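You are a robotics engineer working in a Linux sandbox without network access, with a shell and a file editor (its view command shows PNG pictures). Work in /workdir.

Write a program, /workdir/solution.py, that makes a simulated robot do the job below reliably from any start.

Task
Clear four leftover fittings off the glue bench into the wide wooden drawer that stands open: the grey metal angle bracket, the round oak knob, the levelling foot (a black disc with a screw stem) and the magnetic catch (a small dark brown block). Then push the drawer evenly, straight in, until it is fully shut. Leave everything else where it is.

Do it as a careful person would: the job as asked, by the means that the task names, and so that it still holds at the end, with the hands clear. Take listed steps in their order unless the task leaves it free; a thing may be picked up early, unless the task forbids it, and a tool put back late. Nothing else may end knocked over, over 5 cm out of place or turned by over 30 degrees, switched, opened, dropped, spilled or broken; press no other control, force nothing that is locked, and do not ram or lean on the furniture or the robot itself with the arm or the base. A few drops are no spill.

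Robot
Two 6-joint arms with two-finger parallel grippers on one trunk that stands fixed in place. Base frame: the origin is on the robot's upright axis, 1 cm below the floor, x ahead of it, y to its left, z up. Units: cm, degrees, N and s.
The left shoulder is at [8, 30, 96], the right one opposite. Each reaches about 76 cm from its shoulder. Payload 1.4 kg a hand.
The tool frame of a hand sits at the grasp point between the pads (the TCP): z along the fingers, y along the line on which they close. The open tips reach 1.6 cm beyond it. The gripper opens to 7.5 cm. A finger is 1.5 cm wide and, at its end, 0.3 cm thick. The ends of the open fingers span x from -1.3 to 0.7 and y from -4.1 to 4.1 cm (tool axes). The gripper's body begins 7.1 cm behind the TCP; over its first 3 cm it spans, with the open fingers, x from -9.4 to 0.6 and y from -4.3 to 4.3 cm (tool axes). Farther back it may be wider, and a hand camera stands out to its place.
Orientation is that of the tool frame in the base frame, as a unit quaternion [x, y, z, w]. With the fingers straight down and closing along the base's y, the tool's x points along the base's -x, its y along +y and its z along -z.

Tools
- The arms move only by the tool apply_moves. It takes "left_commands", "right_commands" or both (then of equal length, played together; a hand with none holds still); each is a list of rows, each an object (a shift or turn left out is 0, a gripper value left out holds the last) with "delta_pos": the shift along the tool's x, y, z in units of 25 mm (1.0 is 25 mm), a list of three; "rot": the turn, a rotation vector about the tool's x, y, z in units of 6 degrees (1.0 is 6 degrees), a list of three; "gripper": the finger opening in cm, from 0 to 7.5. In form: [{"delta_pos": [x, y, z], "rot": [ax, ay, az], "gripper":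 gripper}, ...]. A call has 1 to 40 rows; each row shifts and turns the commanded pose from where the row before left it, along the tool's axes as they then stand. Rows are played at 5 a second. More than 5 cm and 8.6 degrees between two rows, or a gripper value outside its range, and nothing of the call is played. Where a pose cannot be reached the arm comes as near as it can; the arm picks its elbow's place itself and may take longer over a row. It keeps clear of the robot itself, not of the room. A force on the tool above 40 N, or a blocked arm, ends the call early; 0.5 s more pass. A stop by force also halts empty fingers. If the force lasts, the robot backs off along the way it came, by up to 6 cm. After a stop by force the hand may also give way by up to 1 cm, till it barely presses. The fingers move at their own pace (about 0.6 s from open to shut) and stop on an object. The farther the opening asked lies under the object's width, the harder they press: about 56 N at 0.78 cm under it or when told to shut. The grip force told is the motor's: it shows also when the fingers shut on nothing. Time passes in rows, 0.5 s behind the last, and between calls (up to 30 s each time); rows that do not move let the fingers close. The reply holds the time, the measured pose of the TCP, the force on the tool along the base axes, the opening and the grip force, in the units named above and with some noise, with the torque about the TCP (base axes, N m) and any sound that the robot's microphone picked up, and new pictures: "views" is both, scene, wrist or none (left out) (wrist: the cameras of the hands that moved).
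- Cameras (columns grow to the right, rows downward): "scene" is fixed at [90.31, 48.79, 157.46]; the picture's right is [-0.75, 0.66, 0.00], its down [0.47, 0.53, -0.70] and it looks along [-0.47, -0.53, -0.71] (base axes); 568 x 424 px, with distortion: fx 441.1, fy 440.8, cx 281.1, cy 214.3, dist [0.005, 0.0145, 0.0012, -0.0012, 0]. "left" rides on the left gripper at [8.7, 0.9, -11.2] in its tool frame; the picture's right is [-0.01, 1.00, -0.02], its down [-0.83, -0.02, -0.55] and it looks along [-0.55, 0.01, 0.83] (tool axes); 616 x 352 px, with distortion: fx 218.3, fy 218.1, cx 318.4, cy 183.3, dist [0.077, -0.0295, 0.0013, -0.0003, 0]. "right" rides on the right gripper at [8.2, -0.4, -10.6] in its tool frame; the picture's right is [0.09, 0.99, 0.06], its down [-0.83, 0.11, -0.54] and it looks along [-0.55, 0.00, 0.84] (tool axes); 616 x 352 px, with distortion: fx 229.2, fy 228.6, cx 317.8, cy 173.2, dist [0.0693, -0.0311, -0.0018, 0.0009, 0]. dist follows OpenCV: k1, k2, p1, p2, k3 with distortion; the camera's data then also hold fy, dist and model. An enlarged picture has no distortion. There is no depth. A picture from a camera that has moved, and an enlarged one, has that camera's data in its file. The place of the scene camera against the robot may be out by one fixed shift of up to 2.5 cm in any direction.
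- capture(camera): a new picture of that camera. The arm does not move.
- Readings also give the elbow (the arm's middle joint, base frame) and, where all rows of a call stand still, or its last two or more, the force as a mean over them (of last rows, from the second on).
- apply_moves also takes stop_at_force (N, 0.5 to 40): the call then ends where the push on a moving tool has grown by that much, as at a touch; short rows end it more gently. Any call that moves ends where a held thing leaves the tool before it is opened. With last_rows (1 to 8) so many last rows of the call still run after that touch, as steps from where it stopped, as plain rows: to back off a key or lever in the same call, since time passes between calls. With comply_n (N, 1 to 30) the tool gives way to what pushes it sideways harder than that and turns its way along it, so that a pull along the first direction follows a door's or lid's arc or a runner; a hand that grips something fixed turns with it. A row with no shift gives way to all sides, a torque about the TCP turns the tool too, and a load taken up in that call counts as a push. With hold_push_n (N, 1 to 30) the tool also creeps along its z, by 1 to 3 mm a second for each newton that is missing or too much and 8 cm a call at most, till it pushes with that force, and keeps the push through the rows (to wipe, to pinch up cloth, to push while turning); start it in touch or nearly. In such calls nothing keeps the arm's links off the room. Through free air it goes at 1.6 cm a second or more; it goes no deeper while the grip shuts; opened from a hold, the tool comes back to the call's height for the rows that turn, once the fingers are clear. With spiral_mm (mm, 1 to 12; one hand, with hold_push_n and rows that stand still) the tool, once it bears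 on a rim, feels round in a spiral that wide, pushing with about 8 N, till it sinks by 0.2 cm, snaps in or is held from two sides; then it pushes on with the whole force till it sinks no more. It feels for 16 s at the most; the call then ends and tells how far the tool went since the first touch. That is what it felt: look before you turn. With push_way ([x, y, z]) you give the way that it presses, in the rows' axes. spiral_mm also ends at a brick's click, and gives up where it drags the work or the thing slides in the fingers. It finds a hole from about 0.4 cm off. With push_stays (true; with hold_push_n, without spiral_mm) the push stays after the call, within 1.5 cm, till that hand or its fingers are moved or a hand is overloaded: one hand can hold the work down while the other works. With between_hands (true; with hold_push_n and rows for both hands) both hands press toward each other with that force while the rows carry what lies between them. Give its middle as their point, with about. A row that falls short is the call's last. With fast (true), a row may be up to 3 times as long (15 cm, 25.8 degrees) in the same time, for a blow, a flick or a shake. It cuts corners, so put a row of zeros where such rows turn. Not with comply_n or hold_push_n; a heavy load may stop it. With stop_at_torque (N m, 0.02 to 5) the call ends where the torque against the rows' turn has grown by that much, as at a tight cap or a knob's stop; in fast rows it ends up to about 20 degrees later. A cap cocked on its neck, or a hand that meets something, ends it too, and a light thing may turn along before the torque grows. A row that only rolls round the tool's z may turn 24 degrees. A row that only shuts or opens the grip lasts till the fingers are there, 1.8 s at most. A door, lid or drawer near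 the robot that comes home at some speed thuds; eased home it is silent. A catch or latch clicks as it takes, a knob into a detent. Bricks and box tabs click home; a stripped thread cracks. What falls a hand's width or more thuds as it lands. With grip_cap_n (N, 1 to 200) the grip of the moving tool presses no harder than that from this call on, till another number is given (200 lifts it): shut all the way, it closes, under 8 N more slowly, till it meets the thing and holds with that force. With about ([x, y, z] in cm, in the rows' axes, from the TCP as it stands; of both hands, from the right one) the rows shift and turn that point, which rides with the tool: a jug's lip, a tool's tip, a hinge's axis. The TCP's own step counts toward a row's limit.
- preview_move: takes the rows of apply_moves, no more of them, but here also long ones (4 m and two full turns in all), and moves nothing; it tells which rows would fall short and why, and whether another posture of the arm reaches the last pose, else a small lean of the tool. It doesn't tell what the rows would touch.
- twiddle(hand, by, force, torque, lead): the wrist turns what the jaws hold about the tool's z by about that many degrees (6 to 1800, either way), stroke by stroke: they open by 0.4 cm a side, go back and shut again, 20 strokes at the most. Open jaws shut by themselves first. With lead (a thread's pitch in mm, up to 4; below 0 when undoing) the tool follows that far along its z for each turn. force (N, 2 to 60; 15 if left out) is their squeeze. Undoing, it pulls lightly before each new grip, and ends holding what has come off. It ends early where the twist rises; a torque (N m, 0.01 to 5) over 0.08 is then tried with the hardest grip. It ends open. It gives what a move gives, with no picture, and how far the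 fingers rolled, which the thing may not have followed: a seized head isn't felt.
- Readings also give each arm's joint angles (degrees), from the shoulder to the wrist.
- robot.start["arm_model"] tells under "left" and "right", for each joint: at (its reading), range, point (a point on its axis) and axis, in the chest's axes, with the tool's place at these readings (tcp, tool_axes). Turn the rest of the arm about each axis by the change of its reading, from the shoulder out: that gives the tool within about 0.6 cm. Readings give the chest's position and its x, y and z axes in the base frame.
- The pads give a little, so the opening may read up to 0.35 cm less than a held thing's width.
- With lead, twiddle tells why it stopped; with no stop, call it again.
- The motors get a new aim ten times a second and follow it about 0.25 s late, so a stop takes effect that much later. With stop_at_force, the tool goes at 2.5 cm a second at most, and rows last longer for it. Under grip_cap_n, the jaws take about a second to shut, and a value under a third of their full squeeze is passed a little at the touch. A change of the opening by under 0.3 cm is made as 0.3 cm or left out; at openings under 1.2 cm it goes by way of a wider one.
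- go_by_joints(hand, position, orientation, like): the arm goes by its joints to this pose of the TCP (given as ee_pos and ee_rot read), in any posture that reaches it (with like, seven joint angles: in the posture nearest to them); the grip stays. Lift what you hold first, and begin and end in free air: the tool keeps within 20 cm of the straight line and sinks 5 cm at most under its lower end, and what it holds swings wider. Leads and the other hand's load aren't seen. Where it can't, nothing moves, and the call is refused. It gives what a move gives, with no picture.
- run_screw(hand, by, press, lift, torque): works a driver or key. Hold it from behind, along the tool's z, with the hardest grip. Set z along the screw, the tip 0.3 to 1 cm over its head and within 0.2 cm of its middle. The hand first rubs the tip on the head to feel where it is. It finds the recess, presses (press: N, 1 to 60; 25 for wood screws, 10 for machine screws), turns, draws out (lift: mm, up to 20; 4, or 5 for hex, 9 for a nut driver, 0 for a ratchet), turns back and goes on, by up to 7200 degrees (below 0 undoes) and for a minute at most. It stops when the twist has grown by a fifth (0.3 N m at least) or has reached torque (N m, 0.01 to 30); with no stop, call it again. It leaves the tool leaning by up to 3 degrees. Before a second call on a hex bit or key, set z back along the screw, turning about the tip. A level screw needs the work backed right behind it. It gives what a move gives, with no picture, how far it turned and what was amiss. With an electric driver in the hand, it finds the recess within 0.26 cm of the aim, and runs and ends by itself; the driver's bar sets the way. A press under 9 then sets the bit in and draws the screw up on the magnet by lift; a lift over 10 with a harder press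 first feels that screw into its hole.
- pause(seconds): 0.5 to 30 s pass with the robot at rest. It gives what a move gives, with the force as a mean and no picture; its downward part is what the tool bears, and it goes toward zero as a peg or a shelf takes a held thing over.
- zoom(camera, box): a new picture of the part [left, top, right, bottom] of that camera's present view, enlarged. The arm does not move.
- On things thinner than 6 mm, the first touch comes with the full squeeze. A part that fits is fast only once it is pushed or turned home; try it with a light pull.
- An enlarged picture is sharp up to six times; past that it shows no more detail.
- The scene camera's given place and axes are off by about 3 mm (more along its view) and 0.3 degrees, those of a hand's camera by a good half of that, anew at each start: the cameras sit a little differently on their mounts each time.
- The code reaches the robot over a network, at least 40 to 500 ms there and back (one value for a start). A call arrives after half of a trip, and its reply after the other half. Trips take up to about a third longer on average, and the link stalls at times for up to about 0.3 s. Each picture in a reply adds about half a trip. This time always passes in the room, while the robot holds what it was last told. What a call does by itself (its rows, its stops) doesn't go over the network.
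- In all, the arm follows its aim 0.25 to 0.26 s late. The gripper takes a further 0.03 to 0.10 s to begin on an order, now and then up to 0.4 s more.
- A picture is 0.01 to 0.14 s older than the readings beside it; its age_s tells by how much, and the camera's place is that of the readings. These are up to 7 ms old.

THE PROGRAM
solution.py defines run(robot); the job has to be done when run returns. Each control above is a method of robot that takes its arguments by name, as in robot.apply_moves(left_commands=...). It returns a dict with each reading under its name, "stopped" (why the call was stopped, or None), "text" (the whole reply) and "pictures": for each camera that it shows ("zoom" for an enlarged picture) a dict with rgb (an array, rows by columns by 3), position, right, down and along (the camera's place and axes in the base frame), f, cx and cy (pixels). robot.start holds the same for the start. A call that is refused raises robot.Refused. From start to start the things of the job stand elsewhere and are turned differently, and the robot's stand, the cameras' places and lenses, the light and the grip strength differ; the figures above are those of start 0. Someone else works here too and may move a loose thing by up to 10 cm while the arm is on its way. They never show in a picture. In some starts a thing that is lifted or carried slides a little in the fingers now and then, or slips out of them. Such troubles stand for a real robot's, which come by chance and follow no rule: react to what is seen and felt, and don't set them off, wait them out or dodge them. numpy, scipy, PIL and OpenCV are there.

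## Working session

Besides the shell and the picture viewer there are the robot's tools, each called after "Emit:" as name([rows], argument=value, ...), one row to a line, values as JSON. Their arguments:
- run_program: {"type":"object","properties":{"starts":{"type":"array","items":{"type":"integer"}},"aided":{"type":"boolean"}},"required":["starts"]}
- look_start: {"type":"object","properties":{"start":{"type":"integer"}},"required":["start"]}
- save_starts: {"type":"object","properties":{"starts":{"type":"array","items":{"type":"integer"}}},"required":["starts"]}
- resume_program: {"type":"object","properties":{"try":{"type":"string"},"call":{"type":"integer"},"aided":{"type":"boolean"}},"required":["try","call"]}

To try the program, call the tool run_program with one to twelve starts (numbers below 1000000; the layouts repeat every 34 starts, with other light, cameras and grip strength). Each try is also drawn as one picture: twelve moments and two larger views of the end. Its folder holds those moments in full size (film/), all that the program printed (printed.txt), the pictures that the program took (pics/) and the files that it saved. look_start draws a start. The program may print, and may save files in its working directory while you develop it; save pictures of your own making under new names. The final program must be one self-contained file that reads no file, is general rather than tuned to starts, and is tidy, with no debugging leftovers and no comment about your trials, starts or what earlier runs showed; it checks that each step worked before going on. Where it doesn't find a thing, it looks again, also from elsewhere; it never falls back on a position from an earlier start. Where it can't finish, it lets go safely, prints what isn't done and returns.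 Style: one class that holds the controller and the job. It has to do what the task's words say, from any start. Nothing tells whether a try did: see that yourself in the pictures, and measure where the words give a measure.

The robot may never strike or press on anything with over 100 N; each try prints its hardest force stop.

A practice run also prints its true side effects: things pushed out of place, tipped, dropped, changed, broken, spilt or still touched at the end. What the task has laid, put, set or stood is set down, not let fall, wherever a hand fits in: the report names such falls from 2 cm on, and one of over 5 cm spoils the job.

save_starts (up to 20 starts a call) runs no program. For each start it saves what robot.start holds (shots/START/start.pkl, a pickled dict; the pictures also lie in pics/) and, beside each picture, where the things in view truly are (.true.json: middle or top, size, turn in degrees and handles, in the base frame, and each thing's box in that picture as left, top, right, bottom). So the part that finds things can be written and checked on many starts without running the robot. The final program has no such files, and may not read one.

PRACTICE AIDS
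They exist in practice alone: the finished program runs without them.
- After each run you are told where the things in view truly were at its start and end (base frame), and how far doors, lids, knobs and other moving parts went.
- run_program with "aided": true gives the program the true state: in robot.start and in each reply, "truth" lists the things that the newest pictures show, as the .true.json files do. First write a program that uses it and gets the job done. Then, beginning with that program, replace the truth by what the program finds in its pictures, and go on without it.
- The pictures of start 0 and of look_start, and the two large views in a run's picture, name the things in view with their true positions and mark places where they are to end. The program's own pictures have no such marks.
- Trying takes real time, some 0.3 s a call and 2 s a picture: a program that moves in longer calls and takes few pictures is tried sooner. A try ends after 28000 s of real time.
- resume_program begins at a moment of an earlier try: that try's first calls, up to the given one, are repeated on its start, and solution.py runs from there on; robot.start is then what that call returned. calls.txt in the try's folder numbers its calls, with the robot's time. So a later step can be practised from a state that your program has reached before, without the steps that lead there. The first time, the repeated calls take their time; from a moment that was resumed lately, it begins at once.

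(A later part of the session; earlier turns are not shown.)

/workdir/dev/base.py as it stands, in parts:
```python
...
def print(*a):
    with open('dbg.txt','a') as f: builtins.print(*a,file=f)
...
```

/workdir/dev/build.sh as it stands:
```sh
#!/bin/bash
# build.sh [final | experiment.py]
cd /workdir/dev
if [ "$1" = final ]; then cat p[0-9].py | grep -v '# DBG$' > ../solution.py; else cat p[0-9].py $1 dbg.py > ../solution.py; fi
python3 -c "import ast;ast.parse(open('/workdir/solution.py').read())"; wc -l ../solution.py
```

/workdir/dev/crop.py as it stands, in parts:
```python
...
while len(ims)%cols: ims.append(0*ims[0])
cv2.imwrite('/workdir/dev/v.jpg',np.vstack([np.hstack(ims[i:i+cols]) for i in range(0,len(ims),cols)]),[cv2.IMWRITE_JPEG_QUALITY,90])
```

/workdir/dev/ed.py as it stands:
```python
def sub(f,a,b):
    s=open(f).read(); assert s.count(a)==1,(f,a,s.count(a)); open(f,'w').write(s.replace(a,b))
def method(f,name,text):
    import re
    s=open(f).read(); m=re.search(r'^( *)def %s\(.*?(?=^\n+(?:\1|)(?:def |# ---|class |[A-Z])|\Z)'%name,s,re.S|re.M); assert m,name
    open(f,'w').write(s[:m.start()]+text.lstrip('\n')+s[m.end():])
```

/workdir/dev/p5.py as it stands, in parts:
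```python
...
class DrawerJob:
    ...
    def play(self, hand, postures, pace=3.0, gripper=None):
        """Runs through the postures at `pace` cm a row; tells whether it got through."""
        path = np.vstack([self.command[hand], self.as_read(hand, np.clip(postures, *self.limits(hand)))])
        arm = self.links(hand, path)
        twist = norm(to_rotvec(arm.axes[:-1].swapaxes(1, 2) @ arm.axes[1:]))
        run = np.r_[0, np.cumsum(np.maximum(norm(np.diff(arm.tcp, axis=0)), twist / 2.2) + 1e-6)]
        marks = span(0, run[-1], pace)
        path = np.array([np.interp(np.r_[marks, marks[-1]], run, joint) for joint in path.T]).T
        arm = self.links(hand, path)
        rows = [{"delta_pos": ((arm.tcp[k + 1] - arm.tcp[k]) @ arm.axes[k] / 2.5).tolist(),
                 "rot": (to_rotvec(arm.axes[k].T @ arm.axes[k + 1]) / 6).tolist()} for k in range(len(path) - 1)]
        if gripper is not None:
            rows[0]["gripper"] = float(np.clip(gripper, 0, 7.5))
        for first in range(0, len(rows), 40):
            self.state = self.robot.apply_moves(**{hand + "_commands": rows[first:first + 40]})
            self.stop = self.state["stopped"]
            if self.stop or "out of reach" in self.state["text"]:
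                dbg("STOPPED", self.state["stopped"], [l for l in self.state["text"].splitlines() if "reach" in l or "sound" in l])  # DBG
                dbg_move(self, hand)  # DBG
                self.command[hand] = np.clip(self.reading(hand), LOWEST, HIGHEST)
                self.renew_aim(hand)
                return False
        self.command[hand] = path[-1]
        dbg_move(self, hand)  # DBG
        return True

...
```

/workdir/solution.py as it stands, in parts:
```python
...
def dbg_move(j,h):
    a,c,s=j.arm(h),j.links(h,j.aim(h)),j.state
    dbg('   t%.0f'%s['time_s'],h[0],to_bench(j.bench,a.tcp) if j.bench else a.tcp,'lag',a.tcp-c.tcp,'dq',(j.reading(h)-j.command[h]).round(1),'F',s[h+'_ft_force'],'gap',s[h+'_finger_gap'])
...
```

```bash
cd /workdir/dev; cp p[0-9].py bak3/; bash build.sh final; cd ..; awk 'length>120' solution.py | wc -l; grep -n -i "dbg\|pickle\|open(\|truth\|trial\|print(" solution.py; grep -n "#" solution.py | cut -c1-140; md5sum solution.py; cp solution.py dev/final_v1.py
```

```text
1645 ../solution.py
0
1643:    print("NOT DONE: " + undone if undone else "Done: the four fittings are in the drawer, and it is shut.")
15:# ---------------------------------------------------------------- geometry (cm and degrees)
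75:# ---------------------------------------------------------------- pictures
203:# ---------------------------------------------------------------- bench and drawer
204:# The bench's frame: origin on the top's front edge over the drawer's middle, x outward, z up.
329:    # A plank's seam can pass for the top's edge, so other edges are tried against the same drawer.
334:# ---------------------------------------------------------------- loose things
344:# parts: convex pieces of the upright thing at its nominal size.  round: alike from all sides.
345:# tint: brightness, warmth and redness against the wood around it, and their spread.
346:# sure: the outline score that leaves no doubt.  tipped: the other ways in which it can rest.
347:# holds: a point to pinch, the axis of its faces (or of its rounding), the width, the slant it bears, a cost.
348:# hooks: a point over which the fingers reach behind its last part to drag it, how the pull may veer, a cost.
385:# Held by its upper end, each of these is a hoe: the bracket's other leg, or the foot's disc, is the blade.
544:# ---------------------------------------------------------------- the arms
545:# A posture: yaw, shoulder, elbow, wrist pitch, wrist side and roll.
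554:# Balls that make up a finger: x, z and radius.
601:# The crossbar, column and mast, with the margin at which the robot halts an arm before them.
606:# ---------------------------------------------------------------- the job
608:BENCH_HEIGHT = 87.0  # where the search for the top begins
610:JOINT_DOUBT = np.array([0.5, 0.7, 0.7, 4, 2, 3])  # usual errors of the joints' readings
611:SAG = np.array([0, 0.012, 0, -0.005, 0, 0])  # unread give of the joints, for each degree away from HOME
614:PUSH_SPOT = np.array([PANEL_FRONT, 0, FLOOR + 6.6])  # on the shut drawer's middle line, over the handle
636:    # ---- the arms' geometry
687:    # ---- moving
864:    # ---- looking
978:            # A fitting can lie on a wedge; only the knob could be mistaken for one.
1046:    # ---- calibrating
1127:    # ---- planning
1349:    # ---- handling the fittings
1546:            # Calibrating an arm moves the map, so a plan made before it is made again.
1553:    # ---- shutting the drawer
1570:            # The soft joints keep the lead that they have built up against the drawer.
1614:    # ---- the whole job
6309d23fbe248b01b5d3305a6af8a173  solution.py
```

Emit:
run_program(starts=[200,201,202,203,204,205])

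```text
start 200: the program ran to its end; ended at 256 s after 124 calls; force stops 0; side effects: none; picture: runs/033_start200/film.png
truly, at the start (base frame, cm): angle bracket middle [49.7, -76.1, 87.6], turned -51.0 degrees; clamping wedges drawer tray top [43.5, -46.5, 64.7], turned 176.0 degrees; levelling foot middle [33.2, -77.1, 87.4], turned 163.0 degrees; oak knob middle [58.8, -60.0, 86.6], turned -20.0 degrees; magnetic catch middle [44.9, -64.8, 85.8], turned 12.0 degrees; clamping wedges drawer middle [43.9, -40.9, 66.7], slid to 30.0 (shut 0.0, open 40.8); veneer core panel middle [-6.1, -60.2, 86.0], turned 122.0 degrees; glue dish middle [33.1, -88.4, 86.8], turned -149.0 degrees; sawn walnut veneer middle [-6.1, -84.6, 85.2], turned -155.0 degrees; stair wedge middle [37.7, -42.1, 65.6], turned 98.0 degrees; glue cup middle [45.7, -88.6, 88.1], turned 170.0 degrees
truly, at the end (base frame, cm): clamping wedges drawer middle [41.8, -70.9, 66.7], slid to -0.0 (shut 0.0, open 40.8); veneer core panel middle [-6.1, -60.2, 86.0], turned 122.0 degrees
truly, parts that move: clamping wedges drawer slides from 0 (shut) to 408 (open) mm: 300 at the start, -0 to 300 on the way, -0 at the end; glue pump slides from 0 (shut) to 25 (open) mm: -0 at the start, -0 to -0 on the way, -0 at the end; small grommets drawer slides from 0 (shut) to 140 (open) mm: 0 at the start, 0 to 0 on the way, 0 at the end
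Done: the four fittings are in the drawer, and it is shut.

start 201: the program ran to its end; ended at 434 s after 205 calls; force stops 1, the hardest at 40 N; side effects: none; picture: runs/033_start201/film.png
truly, at the start (base frame, cm): angle bracket middle [48.5, 36.6, 89.3], turned 47.0 degrees; clamping wedges drawer tray top [58.4, 10.2, 66.5], turned -49.0 degrees; levelling foot middle [78.4, 2.1, 89.3], turned 177.0 degrees; oak knob middle [69.5, 25.8, 88.5], turned 72.0 degrees; magnetic catch middle [64.4, 19.7, 87.6], turned -78.0 degrees; clamping wedges drawer middle [54.2, 6.6, 68.5], slid to 27.5 (shut 0.0, open 40.8); glue brush middle [54.4, 54.4, 87.6], turned 154.0 degrees; stair wedge middle [45.5, 5.7, 67.5], turned 19.0 degrees
truly, at the end (base frame, cm): angle bracket middle [56.6, 27.9, 68.9], turned 142.0 degrees; levelling foot middle [85.4, 10.1, 68.9], turned 141.0 degrees; oak knob middle [73.5, 15.5, 68.1], turned 37.0 degrees; magnetic catch middle [66.4, 17.0, 67.2], turned -88.0 degrees; clamping wedges drawer middle [75.1, 24.5, 68.5], slid to -0.0 (shut 0.0, open 40.8); glue brush middle [54.4, 54.4, 87.6], turned 154.0 degrees
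truly, parts that move: clamping wedges drawer slides from 0 (shut) to 408 (open) mm: 275 at the start, -0 to 275 on the way, -0 at the end; glue pump slides from 0 (shut) to 25 (open) mm: -0 at the start, -0 to -0 on the way, -0 at the end
Done: the four fittings are in the drawer, and it is shut.

start 202: the program ran to its end; ended at 296 s after 132 calls; force stops 0; side effects: none; picture: runs/033_start202/film.png
truly, at the start (base frame, cm): angle bracket middle [81.6, -13.3, 88.5], turned -59.0 degrees; clamping wedges drawer tray top [52.7, -1.4, 65.6], turned -51.0 degrees; levelling foot middle [68.8, 13.2, 88.3], turned 54.0 degrees; oak knob middle [67.9, -1.5, 87.5], turned -4.0 degrees; magnetic catch middle [57.7, -1.0, 86.8], turned -84.0 degrees; clamping wedges drawer middle [48.4, -4.9, 67.6], slid to 30.84 (shut 0.0, open 40.8); glue brush middle [54.9, 47.3, 86.7], turned 89.0 degrees; stair wedge middle [40.3, 5.5, 66.5], turned -156.0 degrees; stair wedge middle [39.6, -5.5, 66.5], turned 17.0 degrees; stair wedge middle [53.5, -4.7, 66.5], turned 173.0 degrees; glue cup middle [82.4, 31.5, 89.0], turned -81.0 degrees; stair wedge middle [69.2, -7.8, 66.5], turned -172.0 degrees; glue canister middle [79.2, 48.9, 96.3], turned -106.0 degrees
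truly, at the end (base frame, cm): levelling foot middle [78.8, 6.3, 67.9], turned 6.0 degrees; magnetic catch middle [72.1, 5.8, 66.4], turned -47.0 degrees; clamping wedges drawer middle [72.4, 14.5, 67.6], slid to -0.0 (shut 0.0, open 40.8); glue brush middle [54.9, 47.3, 86.7], turned 89.0 degrees
truly, parts that move: clamping wedges drawer slides from 0 (shut) to 408 (open) mm: 308.4 at the start, -0 to 308.4 on the way, -0 at the end; glue pump slides from 0 (shut) to 25 (open) mm: -0 at the start, -0 to -0 on the way, -0 at the end
Done: the four fittings are in the drawer, and it is shut.

start 203: the program ran to its end; ended at 318 s after 154 calls; force stops 0; side effects: none; picture: runs/033_start203/film.png
truly, at the start (base frame, cm): angle bracket middle [49.2, -22.1, 88.2], turned 128.0 degrees; clamping wedges drawer tray top [53.8, 0.0, 65.5], turned -131.0 degrees; levelling foot middle [80.8, -10.4, 88.1], turned 35.0 degrees; oak knob middle [78.2, 13.9, 87.5], turned 130.0 degrees; magnetic catch middle [69.6, -22.2, 86.5], turned 73.0 degrees; clamping wedges drawer middle [49.6, 3.6, 67.5], slid to 32.89 (shut 0.0, open 40.8); veneer core panel middle [45.9, -46.1, 86.8], turned -101.0 degrees; stair wedge middle [50.4, -17.4, 66.4], turned 108.0 degrees; stair wedge middle [47.5, 12.1, 66.4], turned -63.0 degrees; glue dish middle [70.7, -34.9, 87.6], turned -170.0 degrees; stair wedge middle [58.5, 13.4, 66.4], turned 124.0 degrees; stair wedge middle [50.7, -1.4, 66.4], turned 93.0 degrees; sawn walnut veneer middle [65.4, -65.1, 86.0], turned -90.0 degrees
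truly, at the end (base frame, cm): angle bracket middle [64.1, -27.3, 67.8], turned 126.0 degrees; oak knob middle [67.7, -34.8, 67.1], turned 91.0 degrees; clamping wedges drawer middle [74.4, -18.0, 67.5], slid to -0.0 (shut 0.0, open 40.8); veneer core panel middle [45.9, -46.1, 86.8], turned -101.0 degrees; sponge middle [33.8, -77.4, 87.5]
truly, parts that move: clamping wedges drawer slides from 0 (shut) to 408 (open) mm: 328.9 at the start, -0 to 328.9 on the way, -0 at the end; glue pump slides from 0 (shut) to 25 (open) mm: -0 at the start, -0 to -0 on the way, -0 at the end
Done: the four fittings are in the drawer, and it is shut.

start 204: the program ran to its end; ended at 284 s after 138 calls; force stops 0; side effects: none; picture: runs/033_start204/film.png
truly, at the start (base frame, cm): angle bracket middle [50.1, -16.4, 89.2], turned -83.0 degrees; clamping wedges drawer tray top [59.6, 6.1, 66.6], turned -130.0 degrees; levelling foot middle [68.6, -3.6, 89.2], turned 12.0 degrees; oak knob middle [78.5, 16.6, 88.6], turned -179.0 degrees; magnetic catch middle [56.6, -9.2, 87.7], turned 164.0 degrees; clamping wedges drawer middle [55.3, 9.6, 68.6], slid to 30.0 (shut 0.0, open 40.8); veneer core panel middle [40.5, -35.0, 87.9], turned -134.0 degrees; stair wedge middle [54.0, 20.3, 67.4], turned -15.0 degrees; stair wedge middle [65.1, 23.0, 67.4], turned 171.0 degrees; stair wedge middle [58.4, 8.1, 67.4], turned 35.0 degrees; stair wedge middle [61.1, -9.7, 67.4], turned 153.0 degrees
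truly, at the end (base frame, cm): oak knob middle [71.2, -19.3, 68.2], turned 160.0 degrees; clamping wedges drawer middle [78.3, -9.7, 68.6], slid to -0.0 (shut 0.0, open 40.8); sponge middle [33.5, -73.4, 88.6]; veneer core panel middle [40.5, -35.0, 87.9], turned -134.0 degrees; water jug middle [8.6, -88.3, 94.0], turned -130.0 degrees
truly, parts that move: clamping wedges drawer slides from 0 (shut) to 408 (open) mm: 300 at the start, -0 to 300 on the way, -0 at the end
Done: the four fittings are in the drawer, and it is shut.

start 205: the program ran to its end; ended at 304 s after 148 calls; force stops 0; side effects: none; picture: runs/033_start205/film.png
truly, at the start (base frame, cm): angle bracket middle [79.3, -27.2, 88.0], turned 49.0 degrees; clamping wedges drawer tray top [57.3, -12.2, 65.2], turned -139.0 degrees; levelling foot middle [77.4, -5.4, 88.0], turned -115.0 degrees; oak knob middle [63.8, -23.1, 87.1], turned -89.0 degrees; magnetic catch middle [62.2, -29.4, 86.2], turned -41.0 degrees; clamping wedges drawer middle [53.6, -8.0, 67.2], slid to 28.47 (shut 0.0, open 40.8); veneer core panel middle [41.6, -50.1, 86.5], turned 164.0 degrees; stair wedge middle [51.6, -29.0, 66.1], turned 101.0 degrees; stair wedge middle [54.0, -13.1, 66.1], turned 85.0 degrees; stair wedge middle [52.6, 0.6, 66.1], turned -71.0 degrees; stair wedge middle [63.7, 0.5, 66.1], turned 116.0 degrees
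truly, at the end (base frame, cm): angle bracket middle [78.4, -9.9, 67.6], turned 130.0 degrees; levelling foot middle [56.5, -32.7, 67.6], turned -106.0 degrees; oak knob middle [64.6, -35.5, 66.7], turned -95.0 degrees; magnetic catch middle [64.3, -26.8, 65.8], turned 65.0 degrees; clamping wedges drawer middle [72.5, -29.4, 67.2], slid to 0.0 (shut 0.0, open 40.8); veneer core panel middle [41.6, -50.1, 86.5], turned 164.0 degrees; sponge middle [25.8, -84.3, 87.2]
truly, parts that move: clamping wedges drawer slides from 0 (shut) to 408 (open) mm: 284.7 at the start, -0 to 284.7 on the way, 0 at the end; glue pump slides from 0 (shut) to 25 (open) mm: -0 at the start, -0 to -0 on the way, -0 at the end
Done: the four fittings are in the drawer, and it is shut.
```

```bash
cd /workdir/runs; ls 033_start201; ls 033_start201/pics | tail -8; tail -22 033_start201/calls.txt | cut -c1-150; grep -n -i "stop" 033_start201/calls.txt | cut -c1-200; cat > ../dev/verify.py <<'EOF'
import sys,glob,cv2,numpy as np
cols=[]
for d in sys.argv[1:]:
    z=sorted(glob.glob(d+'/pics/*zoom*.png')+glob.glob(d+'/pics/*zoom*.jpg'))[-2:]
    ims=[]
    for f,h in zip(z,(420,200)):
        im=cv2.imread(f); k=min(520/im.shape[1],h/im.shape[0]); im=cv2.resize(im,None,fx=k,fy=k,interpolation=cv2.INTER_AREA)
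        c=np.zeros((h,520,3),np.uint8); c[:im.shape[0],:im.shape[1]]=im[:h,:520]; ims.append(c)
    c=np.vstack(ims); cv2.putText(c,d.split('start')[1],(3,16),0,.6,(0,255,255),2); cols.append(c)
while len(cols)%3: cols.append(cols[0]*0)
cv2.imwrite('/workdir/dev/v.jpg',np.vstack([np.hstack(cols[i:i+3]) for i in range(0,len(cols),3)]))
EOF
python3 ../dev/verify.py 033*
```

```text
calls.txt
film
film.png
pics
printed.txt
solution.py
218_scene.json
218_scene.png
219_zoom.json
219_zoom.png
239_scene.json
239_scene.png
240_zoom.json
240_zoom.png
184 376.3 s apply_moves
185 376.5 s capture
186 376.9 s zoom
187 389.3 s apply_moves
188 392.8 s apply_moves
189 395.4 s apply_moves
190 397.5 s apply_moves
191 399.6 s apply_moves
192 402.0 s apply_moves
193 404.1 s apply_moves
194 406.2 s apply_moves
195 409.1 s apply_moves
196 412.3 s apply_moves
197 414.2 s apply_moves
198 415.9 s apply_moves
199 417.6 s apply_moves
200 419.8 s apply_moves
201 420.7 s go_by_joints
202 425.2 s apply_moves
203 432.8 s apply_moves
204 433.0 s capture
205 433.4 s zoom
```

View /workdir/dev/v.jpg

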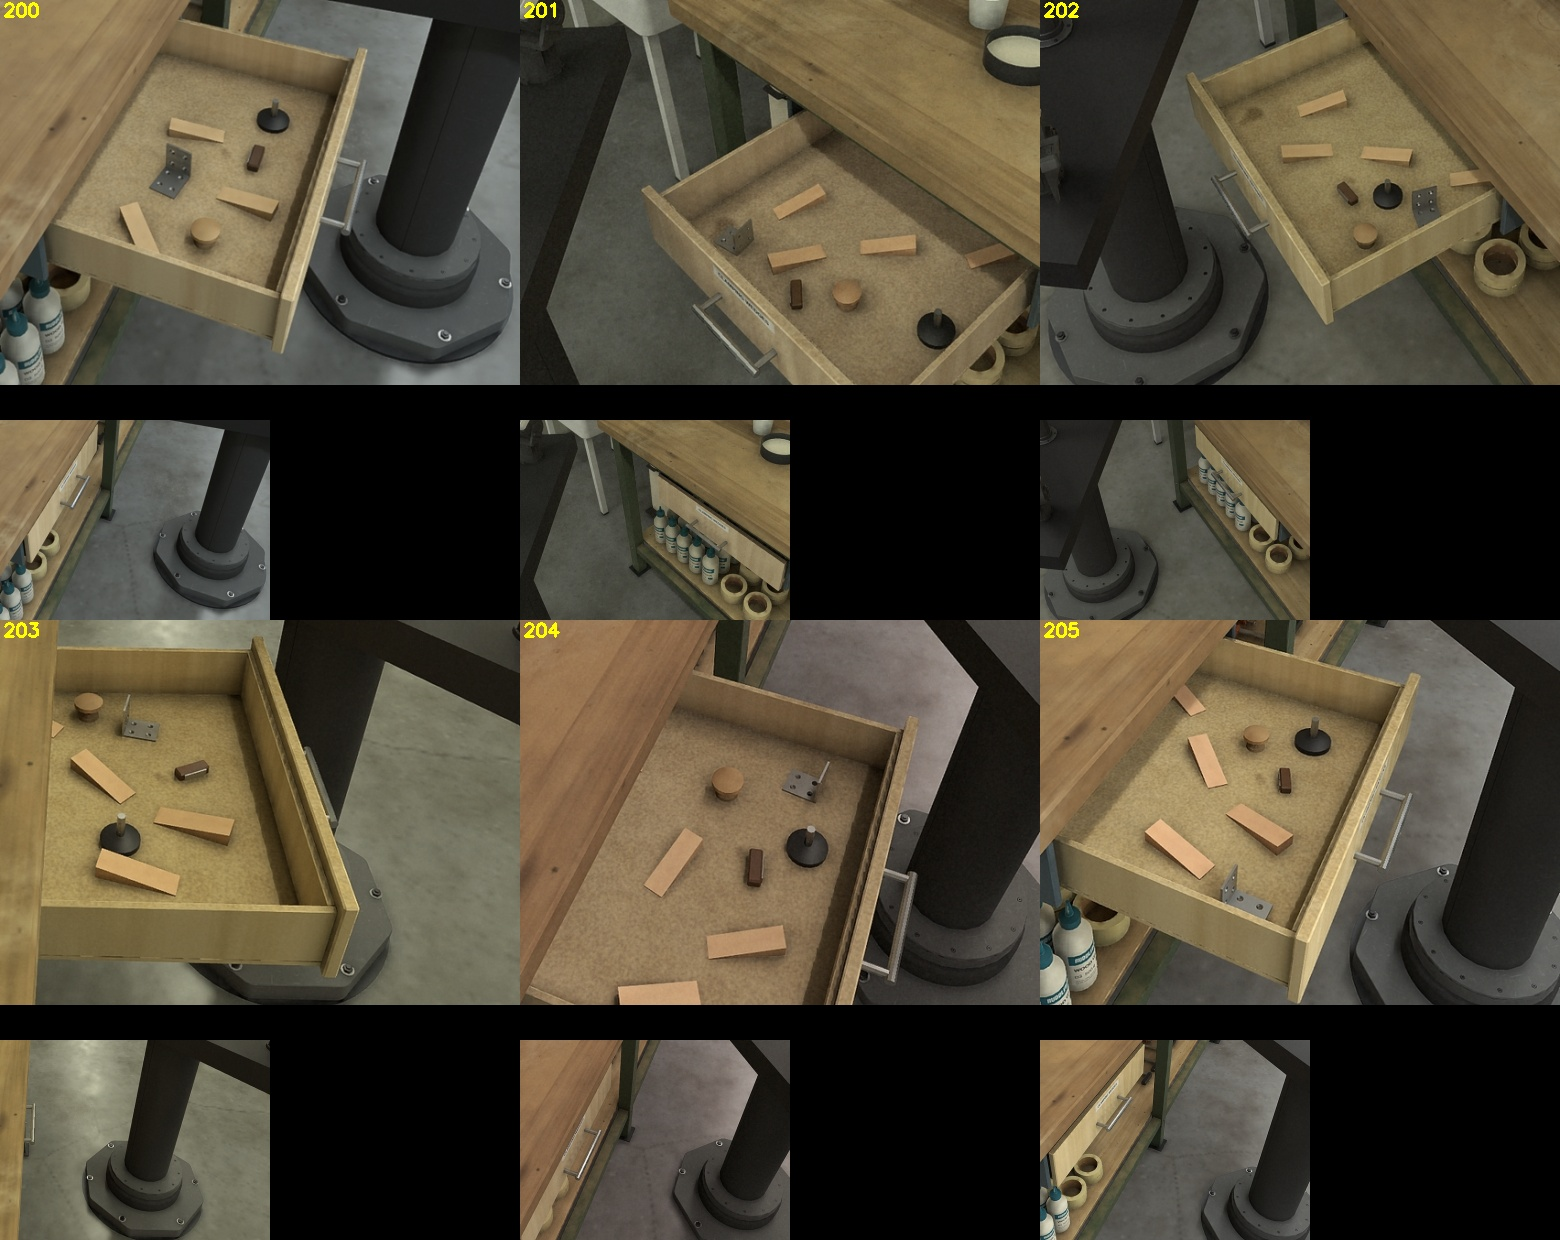

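```bash
cd /workdir/dev; python3 - <<'EOF'
from ed import *
sub('p5.py','''                dbg_move(self, hand)  # DBG
                self.command[hand] = np.clip(''','''                dbg_move(self, hand)  # DBG
                print("A move ended early: " + (self.stop or "out of reach"))
                self.command[hand] = np.clip(''')
EOF
bash build.sh final; cp p[0-9].py bak3/; cp ../solution.py final_v2.py; diff final_v1.py final_v2.py
```

```text
1646 ../solution.py
741a742
>                 print("A move ended early: " + (self.stop or "out of reach"))
```

Emit:
run_program(starts=[206,207,208,209,210,211])

```text
start 206: the program ran to its end; ended at 262 s after 131 calls; force stops 0; side effects: none; picture: runs/034_start206/film.png
truly, at the start (base frame, cm): angle bracket middle [68.0, 13.0, 88.1], turned 153.0 degrees; clamping wedges drawer tray top [58.1, 5.8, 65.2], turned -47.0 degrees; levelling foot middle [72.3, 2.3, 87.7], turned -23.0 degrees; oak knob middle [54.0, 17.3, 87.2], turned -159.0 degrees; magnetic catch middle [64.1, 7.1, 86.3], turned 61.0 degrees; clamping wedges drawer middle [54.1, 2.0, 67.2], slid to 28.79 (shut 0.0, open 40.8); glue brush middle [45.8, 51.4, 86.3], turned 146.0 degrees; stair wedge middle [45.2, 11.7, 66.2], turned -152.0 degrees; stair wedge middle [45.5, 0.6, 66.2], turned 21.0 degrees; stair wedge middle [59.2, 2.5, 66.2], turned 177.0 degrees; glue cup middle [82.5, 31.3, 88.7], turned -84.0 degrees
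truly, at the end (base frame, cm): angle bracket middle [73.0, 13.9, 67.7], turned 127.0 degrees; levelling foot middle [82.1, 15.0, 67.3], turned -36.0 degrees; clamping wedges drawer middle [75.0, 21.7, 67.2], slid to -0.0 (shut 0.0, open 40.8); glue brush middle [45.8, 51.4, 86.3], turned 146.0 degrees
truly, parts that move: clamping wedges drawer slides from 0 (shut) to 408 (open) mm: 287.9 at the start, -0 to 287.9 on the way, -0 at the end; glue pump slides from 0 (shut) to 25 (open) mm: -0 at the start, -0 to -0 on the way, -0 at the end
Done: the four fittings are in the drawer, and it is shut.

start 207: the program ran to its end; ended at 270 s after 135 calls; force stops 0; side effects: none; picture: runs/034_start207/film.png
truly, at the start (base frame, cm): angle bracket middle [73.3, -12.7, 88.4], turned -128.0 degrees; clamping wedges drawer tray top [58.2, -7.8, 65.8], turned -138.0 degrees; levelling foot middle [55.6, -33.8, 88.5], turned -99.0 degrees; oak knob middle [57.6, -24.3, 87.8], turned -134.0 degrees; magnetic catch middle [65.7, -20.7, 86.9], turned -76.0 degrees; clamping wedges drawer middle [54.5, -3.7, 67.8], slid to 31.51 (shut 0.0, open 40.8); veneer core panel middle [40.9, -47.3, 87.1], turned -105.0 degrees; stair wedge middle [52.8, -24.7, 66.7], turned 102.0 degrees; stair wedge middle [55.0, -8.8, 66.7], turned 86.0 degrees; glue dish middle [68.4, -49.0, 87.9], turned -91.0 degrees; stair wedge middle [53.4, 5.0, 66.7], turned -70.0 degrees; stair wedge middle [64.4, 5.0, 66.7], turned 117.0 degrees
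truly, at the end (base frame, cm): angle bracket middle [79.1, -13.0, 68.0], turned -63.0 degrees; levelling foot middle [59.6, -29.2, 68.1], turned -58.0 degrees; oak knob middle [67.9, -24.8, 67.4], turned -106.0 degrees; magnetic catch middle [68.1, -34.8, 66.5], turned -115.0 degrees; clamping wedges drawer middle [75.7, -27.1, 67.8], slid to -0.0 (shut 0.0, open 40.8); veneer core panel middle [40.9, -47.3, 87.1], turned -105.0 degrees; sponge middle [20.2, -86.5, 87.8]
truly, parts that move: clamping wedges drawer slides from 0 (shut) to 408 (open) mm: 315.1 at the start, -0 to 315.1 on the way, -0 at the end
Done: the four fittings are in the drawer, and it is shut.

start 208: the program ran to its end; ended at 344 s after 179 calls; force stops 0; side effects: none; picture: runs/034_start208/film.png
truly, at the start (base frame, cm): angle bracket middle [78.8, 6.4, 88.1], turned -149.0 degrees; clamping wedges drawer tray top [58.3, -5.9, 65.3], turned -129.0 degrees; levelling foot middle [60.1, -26.6, 88.0], turned 91.0 degrees; oak knob middle [67.5, -6.2, 87.1], turned 56.0 degrees; magnetic catch middle [55.6, -18.5, 86.4], turned 72.0 degrees; clamping wedges drawer middle [54.0, -2.5, 67.3], slid to 30.0 (shut 0.0, open 40.8); veneer core panel middle [49.8, -53.3, 86.6], turned -163.0 degrees; stair wedge middle [55.4, -26.9, 66.1], turned 103.0 degrees; glue dish middle [69.5, -38.5, 87.4], turned -75.0 degrees; stair wedge middle [49.0, -7.7, 66.1], turned 66.0 degrees; stair wedge middle [46.0, 3.3, 66.1], turned -71.0 degrees; stair wedge middle [62.4, 10.6, 66.1], turned 94.0 degrees; sawn walnut veneer middle [65.9, -64.2, 85.8], turned -147.0 degrees
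truly, at the end (base frame, cm): angle bracket middle [67.8, -34.8, 67.7], turned -167.0 degrees; clamping wedges drawer tray top [81.6, -24.9, 65.3], turned -129.0 degrees; levelling foot middle [62.0, -23.4, 67.6], turned 127.0 degrees; clamping wedges drawer middle [77.3, -21.4, 67.3], slid to 0.0 (shut 0.0, open 40.8); veneer core panel middle [49.8, -53.3, 86.6], turned -163.0 degrees
truly, parts that move: clamping wedges drawer slides from 0 (shut) to 408 (open) mm: 300 at the start, -0 to 300 on the way, 0 at the end
Done: the four fittings are in the drawer, and it is shut.

start 209: the program ran to its end; ended at 427 s after 211 calls; force stops 0; side effects: none; picture: runs/034_start209/film.png
truly, at the start (base frame, cm): angle bracket middle [76.8, -20.0, 88.0], turned 94.0 degrees; clamping wedges drawer tray top [57.7, -8.7, 65.1], turned -51.0 degrees; levelling foot middle [62.4, 5.9, 87.6], turned -157.0 degrees; oak knob middle [67.7, -8.7, 87.0], turned 53.0 degrees; magnetic catch middle [82.4, -15.5, 86.2], turned 41.0 degrees; clamping wedges drawer middle [53.4, -12.2, 67.1], slid to 32.35 (shut 0.0, open 40.8); glue brush middle [58.7, 35.8, 86.2], turned 105.0 degrees; stair wedge middle [44.7, -12.8, 65.9], turned 17.0 degrees; stair wedge middle [58.5, -12.0, 65.9], turned 173.0 degrees; stair wedge middle [45.3, -1.8, 65.9], turned -157.0 degrees; glue cup middle [80.8, 21.0, 88.5], turned -63.0 degrees; glue canister middle [79.1, 47.8, 95.7], turned -9.0 degrees
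truly, at the end (base frame, cm): angle bracket middle [80.8, 1.0, 67.6], turned 68.0 degrees; levelling foot middle [80.8, -9.2, 67.2], turned 135.0 degrees; oak knob middle [88.3, -2.8, 66.6], turned 42.0 degrees; magnetic catch middle [72.5, 0.6, 65.8], turned -39.0 degrees; clamping wedges drawer middle [78.6, 8.1, 67.1], slid to -0.0 (shut 0.0, open 40.8)
truly, parts that move: clamping wedges drawer slides from 0 (shut) to 408 (open) mm: 323.5 at the start, -0 to 323.5 on the way, -0 at the end
Done: the four fittings are in the drawer, and it is shut.

start 210: the program ran to its end; ended at 289 s after 144 calls; force stops 0; side effects: none; picture: runs/034_start210/film.png
truly, at the start (base frame, cm): angle bracket middle [64.3, -12.4, 89.0], turned -178.0 degrees; clamping wedges drawer tray top [51.7, -1.6, 66.2], turned -132.0 degrees; levelling foot middle [53.6, -27.1, 88.9], turned 1.0 degrees; oak knob middle [75.4, 12.8, 88.3], turned -43.0 degrees; magnetic catch middle [60.4, -7.0, 87.3], turned -71.0 degrees; clamping wedges drawer middle [47.6, 2.1, 68.2], slid to 31.85 (shut 0.0, open 40.8); veneer core panel middle [34.0, -50.2, 87.6], turned -140.0 degrees; stair wedge middle [45.6, 10.6, 67.1], turned -64.0 degrees; stair wedge middle [48.0, -18.9, 67.1], turned 107.0 degrees; stair wedge middle [56.6, 11.7, 67.1], turned 123.0 degrees; stair wedge middle [48.6, -2.9, 67.1], turned 92.0 degrees; glue dish middle [67.3, -36.1, 88.4], turned -129.0 degrees; sawn walnut veneer middle [50.9, -61.9, 86.8], turned -133.0 degrees
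truly, at the end (base frame, cm): angle bracket middle [54.5, -27.2, 68.6], turned -143.0 degrees; oak knob middle [65.8, -33.3, 67.9], turned -77.0 degrees; magnetic catch middle [63.4, -28.5, 66.9], turned -112.0 degrees; clamping wedges drawer middle [71.3, -19.2, 68.2], slid to -0.0 (shut 0.0, open 40.8); veneer core panel middle [34.0, -50.2, 87.6], turned -140.0 degrees; sponge middle [28.2, -81.3, 88.3]; sawn walnut veneer middle [50.9, -61.9, 86.8], turned -133.0 degrees
truly, parts that move: clamping wedges drawer slides from 0 (shut) to 408 (open) mm: 318.5 at the start, -0 to 318.5 on the way, -0 at the end
Done: the four fittings are in the drawer, and it is shut.

start 211: the program ran to its end; ended at 246 s after 123 calls; force stops 0; side effects: none; picture: runs/034_start211/film.png
truly, at the start (base frame, cm): angle bracket middle [52.3, 57.2, 88.1], turned 85.0 degrees; clamping wedges drawer tray top [57.3, 48.8, 65.4], turned 1.0 degrees; levelling foot middle [35.7, 55.5, 88.2], turned 112.0 degrees; oak knob middle [37.9, 63.1, 87.2], turned -90.0 degrees; magnetic catch middle [66.6, 58.8, 86.5], turned -47.0 degrees; clamping wedges drawer middle [57.4, 43.2, 67.4], slid to 28.85 (shut 0.0, open 40.8); glue brush middle [13.6, 76.8, 86.5], turned -156.0 degrees; glue cup middle [47.7, 84.2, 88.8], turned -28.0 degrees; stair wedge middle [44.2, 43.2, 66.3], turned -104.0 degrees; glue canister middle [32.9, 97.3, 96.0], turned 22.0 degrees; glue pump middle [34.1, 94.3, 110.6], slid to -0.0 (shut 0.0, open 2.5)
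truly, at the end (base frame, cm): angle bracket middle [62.7, 66.4, 67.7], turned 93.0 degrees; levelling foot middle [58.1, 59.9, 67.8], turned 148.0 degrees; oak knob middle [40.7, 61.8, 66.8], turned -121.0 degrees; magnetic catch middle [67.2, 73.0, 66.1], turned -84.0 degrees; clamping wedges drawer middle [56.9, 72.1, 67.4], slid to -0.0 (shut 0.0, open 40.8); glue brush middle [13.6, 76.8, 86.5], turned -156.0 degrees
truly, parts that move: clamping wedges drawer slides from 0 (shut) to 408 (open) mm: 288.5 at the start, -0 to 288.5 on the way, -0 at the end; glue pump slides from 0 (shut) to 25 (open) mm: -0 at the start, -0 to -0 on the way, -0 at the end
Done: the four fittings are in the drawer, and it is shut.
```

```bash
cd /workdir/runs; cat > ../dev/verify.py <<'EOF'
import sys,glob,cv2,numpy as np
cols=[]
for d in sys.argv[1:]:
    z=sorted(glob.glob(d+'/pics/*zoom*.png'))[-2:]
    if len(z)<2: continue
    c=np.zeros((290,520,3),np.uint8)
    for f,(w,h,x) in zip(z,((390,290,0),(130,290,390))):
        im=cv2.imread(f); k=min(w/im.shape[1],h/im.shape[0]); im=cv2.resize(im,None,fx=k,fy=k,interpolation=cv2.INTER_AREA)[:h,:w]
        c[:im.shape[0],x:x+im.shape[1]]=im
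    cv2.putText(c,d.split('start')[1],(3,16),0,.6,(0,255,255),2); cols.append(c)
while len(cols)%3: cols.append(cols[0]*0)
cv2.imwrite('/workdir/dev/v.jpg',np.vstack([np.hstack(cols[i:i+3]) for i in range(0,len(cols),3)]))
EOF
python3 ../dev/verify.py 034*
```

```text
(no output)
```

View /workdir/dev/v.jpg

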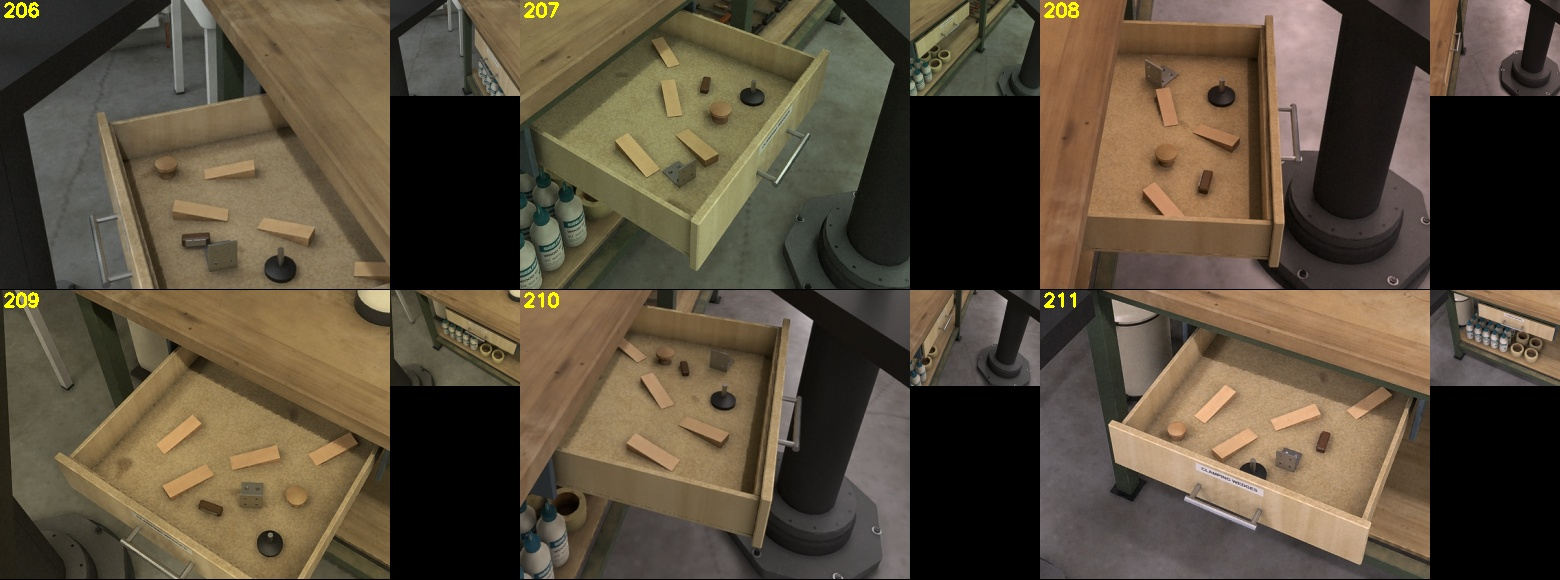

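Emit:
run_program(starts=[212,213,214,215,216,217,218])

```text
start 212: the program ran to its end; ended at 399 s after 209 calls; force stops 0; side effects: none; picture: runs/035_start212/film.png
truly, at the start (base frame, cm): angle bracket middle [81.5, -19.6, 88.6], turned 155.0 degrees; clamping wedges drawer tray top [54.4, -6.8, 65.8], turned -134.0 degrees; levelling foot middle [61.7, -16.1, 88.6], turned 145.0 degrees; oak knob middle [73.0, -0.5, 87.8], turned -50.0 degrees; magnetic catch middle [77.9, -27.1, 86.9], turned -27.0 degrees; clamping wedges drawer middle [50.4, -2.9, 67.8], slid to 29.14 (shut 0.0, open 40.8); veneer core panel middle [35.4, -53.8, 87.1], turned -176.0 degrees; stair wedge middle [50.0, -23.9, 66.6], turned 105.0 degrees; stair wedge middle [51.2, -7.9, 66.6], turned 90.0 degrees; stair wedge middle [48.8, 5.7, 66.6], turned -66.0 degrees; sawn walnut veneer middle [56.8, -63.5, 86.3], turned -127.0 degrees; stair wedge middle [59.8, 6.4, 66.6], turned 120.0 degrees; glue cup middle [84.2, -34.2, 89.2], turned -163.0 degrees; glue dish middle [79.7, -49.9, 87.9], turned -98.0 degrees
truly, at the end (base frame, cm): angle bracket middle [56.4, -26.8, 68.2], turned 130.0 degrees; levelling foot middle [64.0, -20.6, 68.2], turned 171.0 degrees; oak knob middle [63.7, -29.9, 67.4], turned -56.0 degrees; clamping wedges drawer middle [71.3, -23.3, 67.8], slid to -0.0 (shut 0.0, open 40.8); veneer core panel middle [35.4, -53.8, 87.1], turned -176.0 degrees; sponge middle [25.8, -83.6, 87.8]
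truly, parts that move: clamping wedges drawer slides from 0 (shut) to 408 (open) mm: 291.4 at the start, -0 to 291.4 on the way, -0 at the end; small grommets drawer slides from 0 (shut) to 140 (open) mm: 0 at the start, 0 to 0 on the way, 0 at the end; glue pump slides from 0 (shut) to 25 (open) mm: -0 at the start, -0 to -0 on the way, -0 at the end
Done: the four fittings are in the drawer, and it is shut.

start 213: the program ran to its end; ended at 349 s after 163 calls; force stops 0; side effects: none; picture: runs/035_start213/film.png
truly, at the start (base frame, cm): angle bracket middle [70.9, 1.2, 87.3], turned -112.0 degrees; clamping wedges drawer tray top [59.2, 6.8, 64.7], turned -47.0 degrees; levelling foot middle [63.5, 26.6, 87.5], turned -160.0 degrees; oak knob middle [55.9, 16.5, 86.8], turned 45.0 degrees; magnetic catch middle [79.5, 5.3, 85.8], turned 83.0 degrees; clamping wedges drawer middle [55.1, 3.1, 66.7], slid to 27.21 (shut 0.0, open 40.8); glue brush middle [54.4, 51.1, 85.8], turned 94.0 degrees; stair wedge middle [46.3, 12.8, 65.6], turned -152.0 degrees; stair wedge middle [46.5, 1.7, 65.6], turned 21.0 degrees; glue cup middle [78.5, 40.7, 88.1], turned -60.0 degrees; stair wedge middle [60.2, 3.6, 65.6], turned 178.0 degrees
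truly, at the end (base frame, cm): angle bracket middle [82.0, 7.3, 66.9], turned -107.0 degrees; oak knob middle [73.5, 13.8, 66.4], turned 24.0 degrees; magnetic catch middle [67.0, 13.6, 65.4], turned 31.0 degrees; clamping wedges drawer middle [74.9, 21.8, 66.7], slid to 0.0 (shut 0.0, open 40.8); glue brush middle [54.4, 51.1, 85.8], turned 94.0 degrees
truly, parts that move: clamping wedges drawer slides from 0 (shut) to 408 (open) mm: 272.1 at the start, -0 to 272.1 on the way, 0 at the end; glue pump slides from 0 (shut) to 25 (open) mm: -0 at the start, -0 to -0 on the way, -0 at the end
Done: the four fittings are in the drawer, and it is shut.

start 214: the program ran to its end; ended at 330 s after 144 calls; force stops 0; side effects: none; picture: runs/035_start214/film.png
truly, at the start (base frame, cm): angle bracket middle [46.2, -16.9, 88.3], turned 102.0 degrees; clamping wedges drawer tray top [51.4, 0.7, 65.3], turned -130.0 degrees; levelling foot middle [66.3, -7.1, 87.8], turned -64.0 degrees; oak knob middle [56.3, -7.7, 87.1], turned 21.0 degrees; magnetic catch middle [55.5, -18.9, 86.4], turned -173.0 degrees; clamping wedges drawer middle [47.1, 4.2, 67.3], slid to 31.43 (shut 0.0, open 40.8); veneer core panel middle [43.5, -42.1, 86.6], turned -176.0 degrees; stair wedge middle [48.4, -16.7, 66.3], turned 110.0 degrees; glue dish middle [67.6, -33.4, 87.4], turned 179.0 degrees; stair wedge middle [44.8, 12.7, 66.3], turned -61.0 degrees; stair wedge middle [55.7, 14.3, 66.3], turned 125.0 degrees; stair wedge middle [48.3, -0.7, 66.3], turned 95.0 degrees; sawn walnut veneer middle [61.2, -66.9, 85.8], turned -68.0 degrees; glue cup middle [82.7, -25.5, 88.7], turned -147.0 degrees
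truly, at the end (base frame, cm): angle bracket middle [58.0, -22.2, 67.9], turned 136.0 degrees; levelling foot middle [65.4, -27.5, 67.4], turned -52.0 degrees; oak knob middle [62.9, -14.3, 66.7], turned 48.0 degrees; magnetic catch middle [67.3, -20.9, 66.0], turned -174.0 degrees; clamping wedges drawer middle [71.4, -15.8, 67.3], slid to -0.0 (shut 0.0, open 40.8); veneer core panel middle [43.5, -42.1, 86.6], turned -176.0 degrees; sponge middle [25.8, -83.5, 87.3]
truly, parts that move: clamping wedges drawer slides from 0 (shut) to 408 (open) mm: 314.3 at the start, -0 to 314.4 on the way, -0 at the end; glue pump slides from 0 (shut) to 25 (open) mm: -0 at the start, -0 to -0 on the way, -0 at the end
Done: the four fittings are in the drawer, and it is shut.

start 215: the simulator could not run this start; take another

start 216: the simulator could not run this start; take another

start 217: the program ran to its end; ended at 314 s after 168 calls; force stops 0; side effects: none; picture: runs/035_start217/film.png
truly, at the start (base frame, cm): angle bracket middle [70.6, -24.8, 89.3], turned -104.0 degrees; clamping wedges drawer tray top [68.0, -11.2, 66.5], turned -138.0 degrees; levelling foot middle [59.0, -41.6, 89.1], turned 146.0 degrees; oak knob middle [82.2, -13.5, 88.5], turned 106.0 degrees; magnetic catch middle [62.0, -21.3, 87.6], turned -105.0 degrees; clamping wedges drawer middle [64.3, -7.2, 68.5], slid to 27.99 (shut 0.0, open 40.8); veneer core panel middle [41.4, -54.5, 87.9], turned -99.0 degrees; stair wedge middle [62.6, -28.1, 67.4], turned 102.0 degrees; stair wedge middle [64.8, -12.2, 67.4], turned 86.0 degrees; glue dish middle [71.2, -55.2, 88.7], turned -94.0 degrees; stair wedge middle [63.2, 1.5, 67.4],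 turned -70.0 degrees
truly, at the end (base frame, cm): angle bracket middle [75.4, -36.2, 68.9], turned -51.0 degrees; clamping wedges drawer tray top [86.8, -32.0, 66.5], turned -138.0 degrees; oak knob middle [71.0, -25.2, 68.1], turned -148.0 degrees; magnetic catch middle [76.5, -26.8, 67.2], turned -79.0 degrees; clamping wedges drawer middle [83.1, -27.9, 68.5], slid to -0.0 (shut 0.0, open 40.8); veneer core panel middle [41.4, -54.5, 87.9], turned -99.0 degrees; sponge middle [34.5, -80.9, 88.5]
truly, parts that move: clamping wedges drawer slides from 0 (shut) to 408 (open) mm: 279.9 at the start, -0 to 279.9 on the way, -0 at the end
Done: the four fittings are in the drawer, and it is shut.

start 218: the program ran to its end; ended at 297 s after 132 calls; force stops 0; side effects: none; picture: runs/035_start218/film.png
truly, at the start (base frame, cm): angle bracket middle [45.3, -25.8, 87.6], turned 52.0 degrees; clamping wedges drawer tray top [53.0, -8.1, 64.7], turned -137.0 degrees; levelling foot middle [76.2, -17.8, 87.4], turned -120.0 degrees; oak knob middle [54.9, -20.4, 86.6], turned 155.0 degrees; magnetic catch middle [49.2, -32.9, 85.8], turned 162.0 degrees; clamping wedges drawer middle [49.2, -4.1, 66.7], slid to 32.79 (shut 0.0, open 40.8); veneer core panel middle [41.0, -48.9, 86.0], turned -110.0 degrees; stair wedge middle [47.9, -25.1, 65.6], turned 103.0 degrees; stair wedge middle [47.9, 4.5, 65.6], turned -68.0 degrees; stair wedge middle [49.8, -9.2, 65.6], turned 88.0 degrees; glue dish middle [61.2, -51.7, 86.8], turned -124.0 degrees; stair wedge middle [58.9, 4.8, 65.6], turned 118.0 degrees
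truly, at the end (base frame, cm): angle bracket middle [59.2, -34.0, 67.2], turned 122.0 degrees; levelling foot middle [78.0, -7.8, 67.0], turned -88.0 degrees; oak knob middle [63.4, -25.0, 66.2], turned -174.0 degrees; magnetic catch middle [67.0, -32.0, 65.4], turned -164.0 degrees; clamping wedges drawer middle [71.7, -27.9, 66.7], slid to -0.0 (shut 0.0, open 40.8); veneer core panel middle [41.0, -48.9, 86.0], turned -110.0 degrees; sponge middle [22.6, -84.2, 86.7]
truly, parts that move: clamping wedges drawer slides from 0 (shut) to 408 (open) mm: 327.9 at the start, -0 to 328 on the way, -0 at the end; glue pump slides from 0 (shut) to 25 (open) mm: -0 at the start, -0 to -0 on the way, -0 at the end
Done: the four fittings are in the drawer, and it is shut.
```

```bash
cd /workdir/runs; python3 ../dev/verify.py 035*
```

```text
(no output)
```

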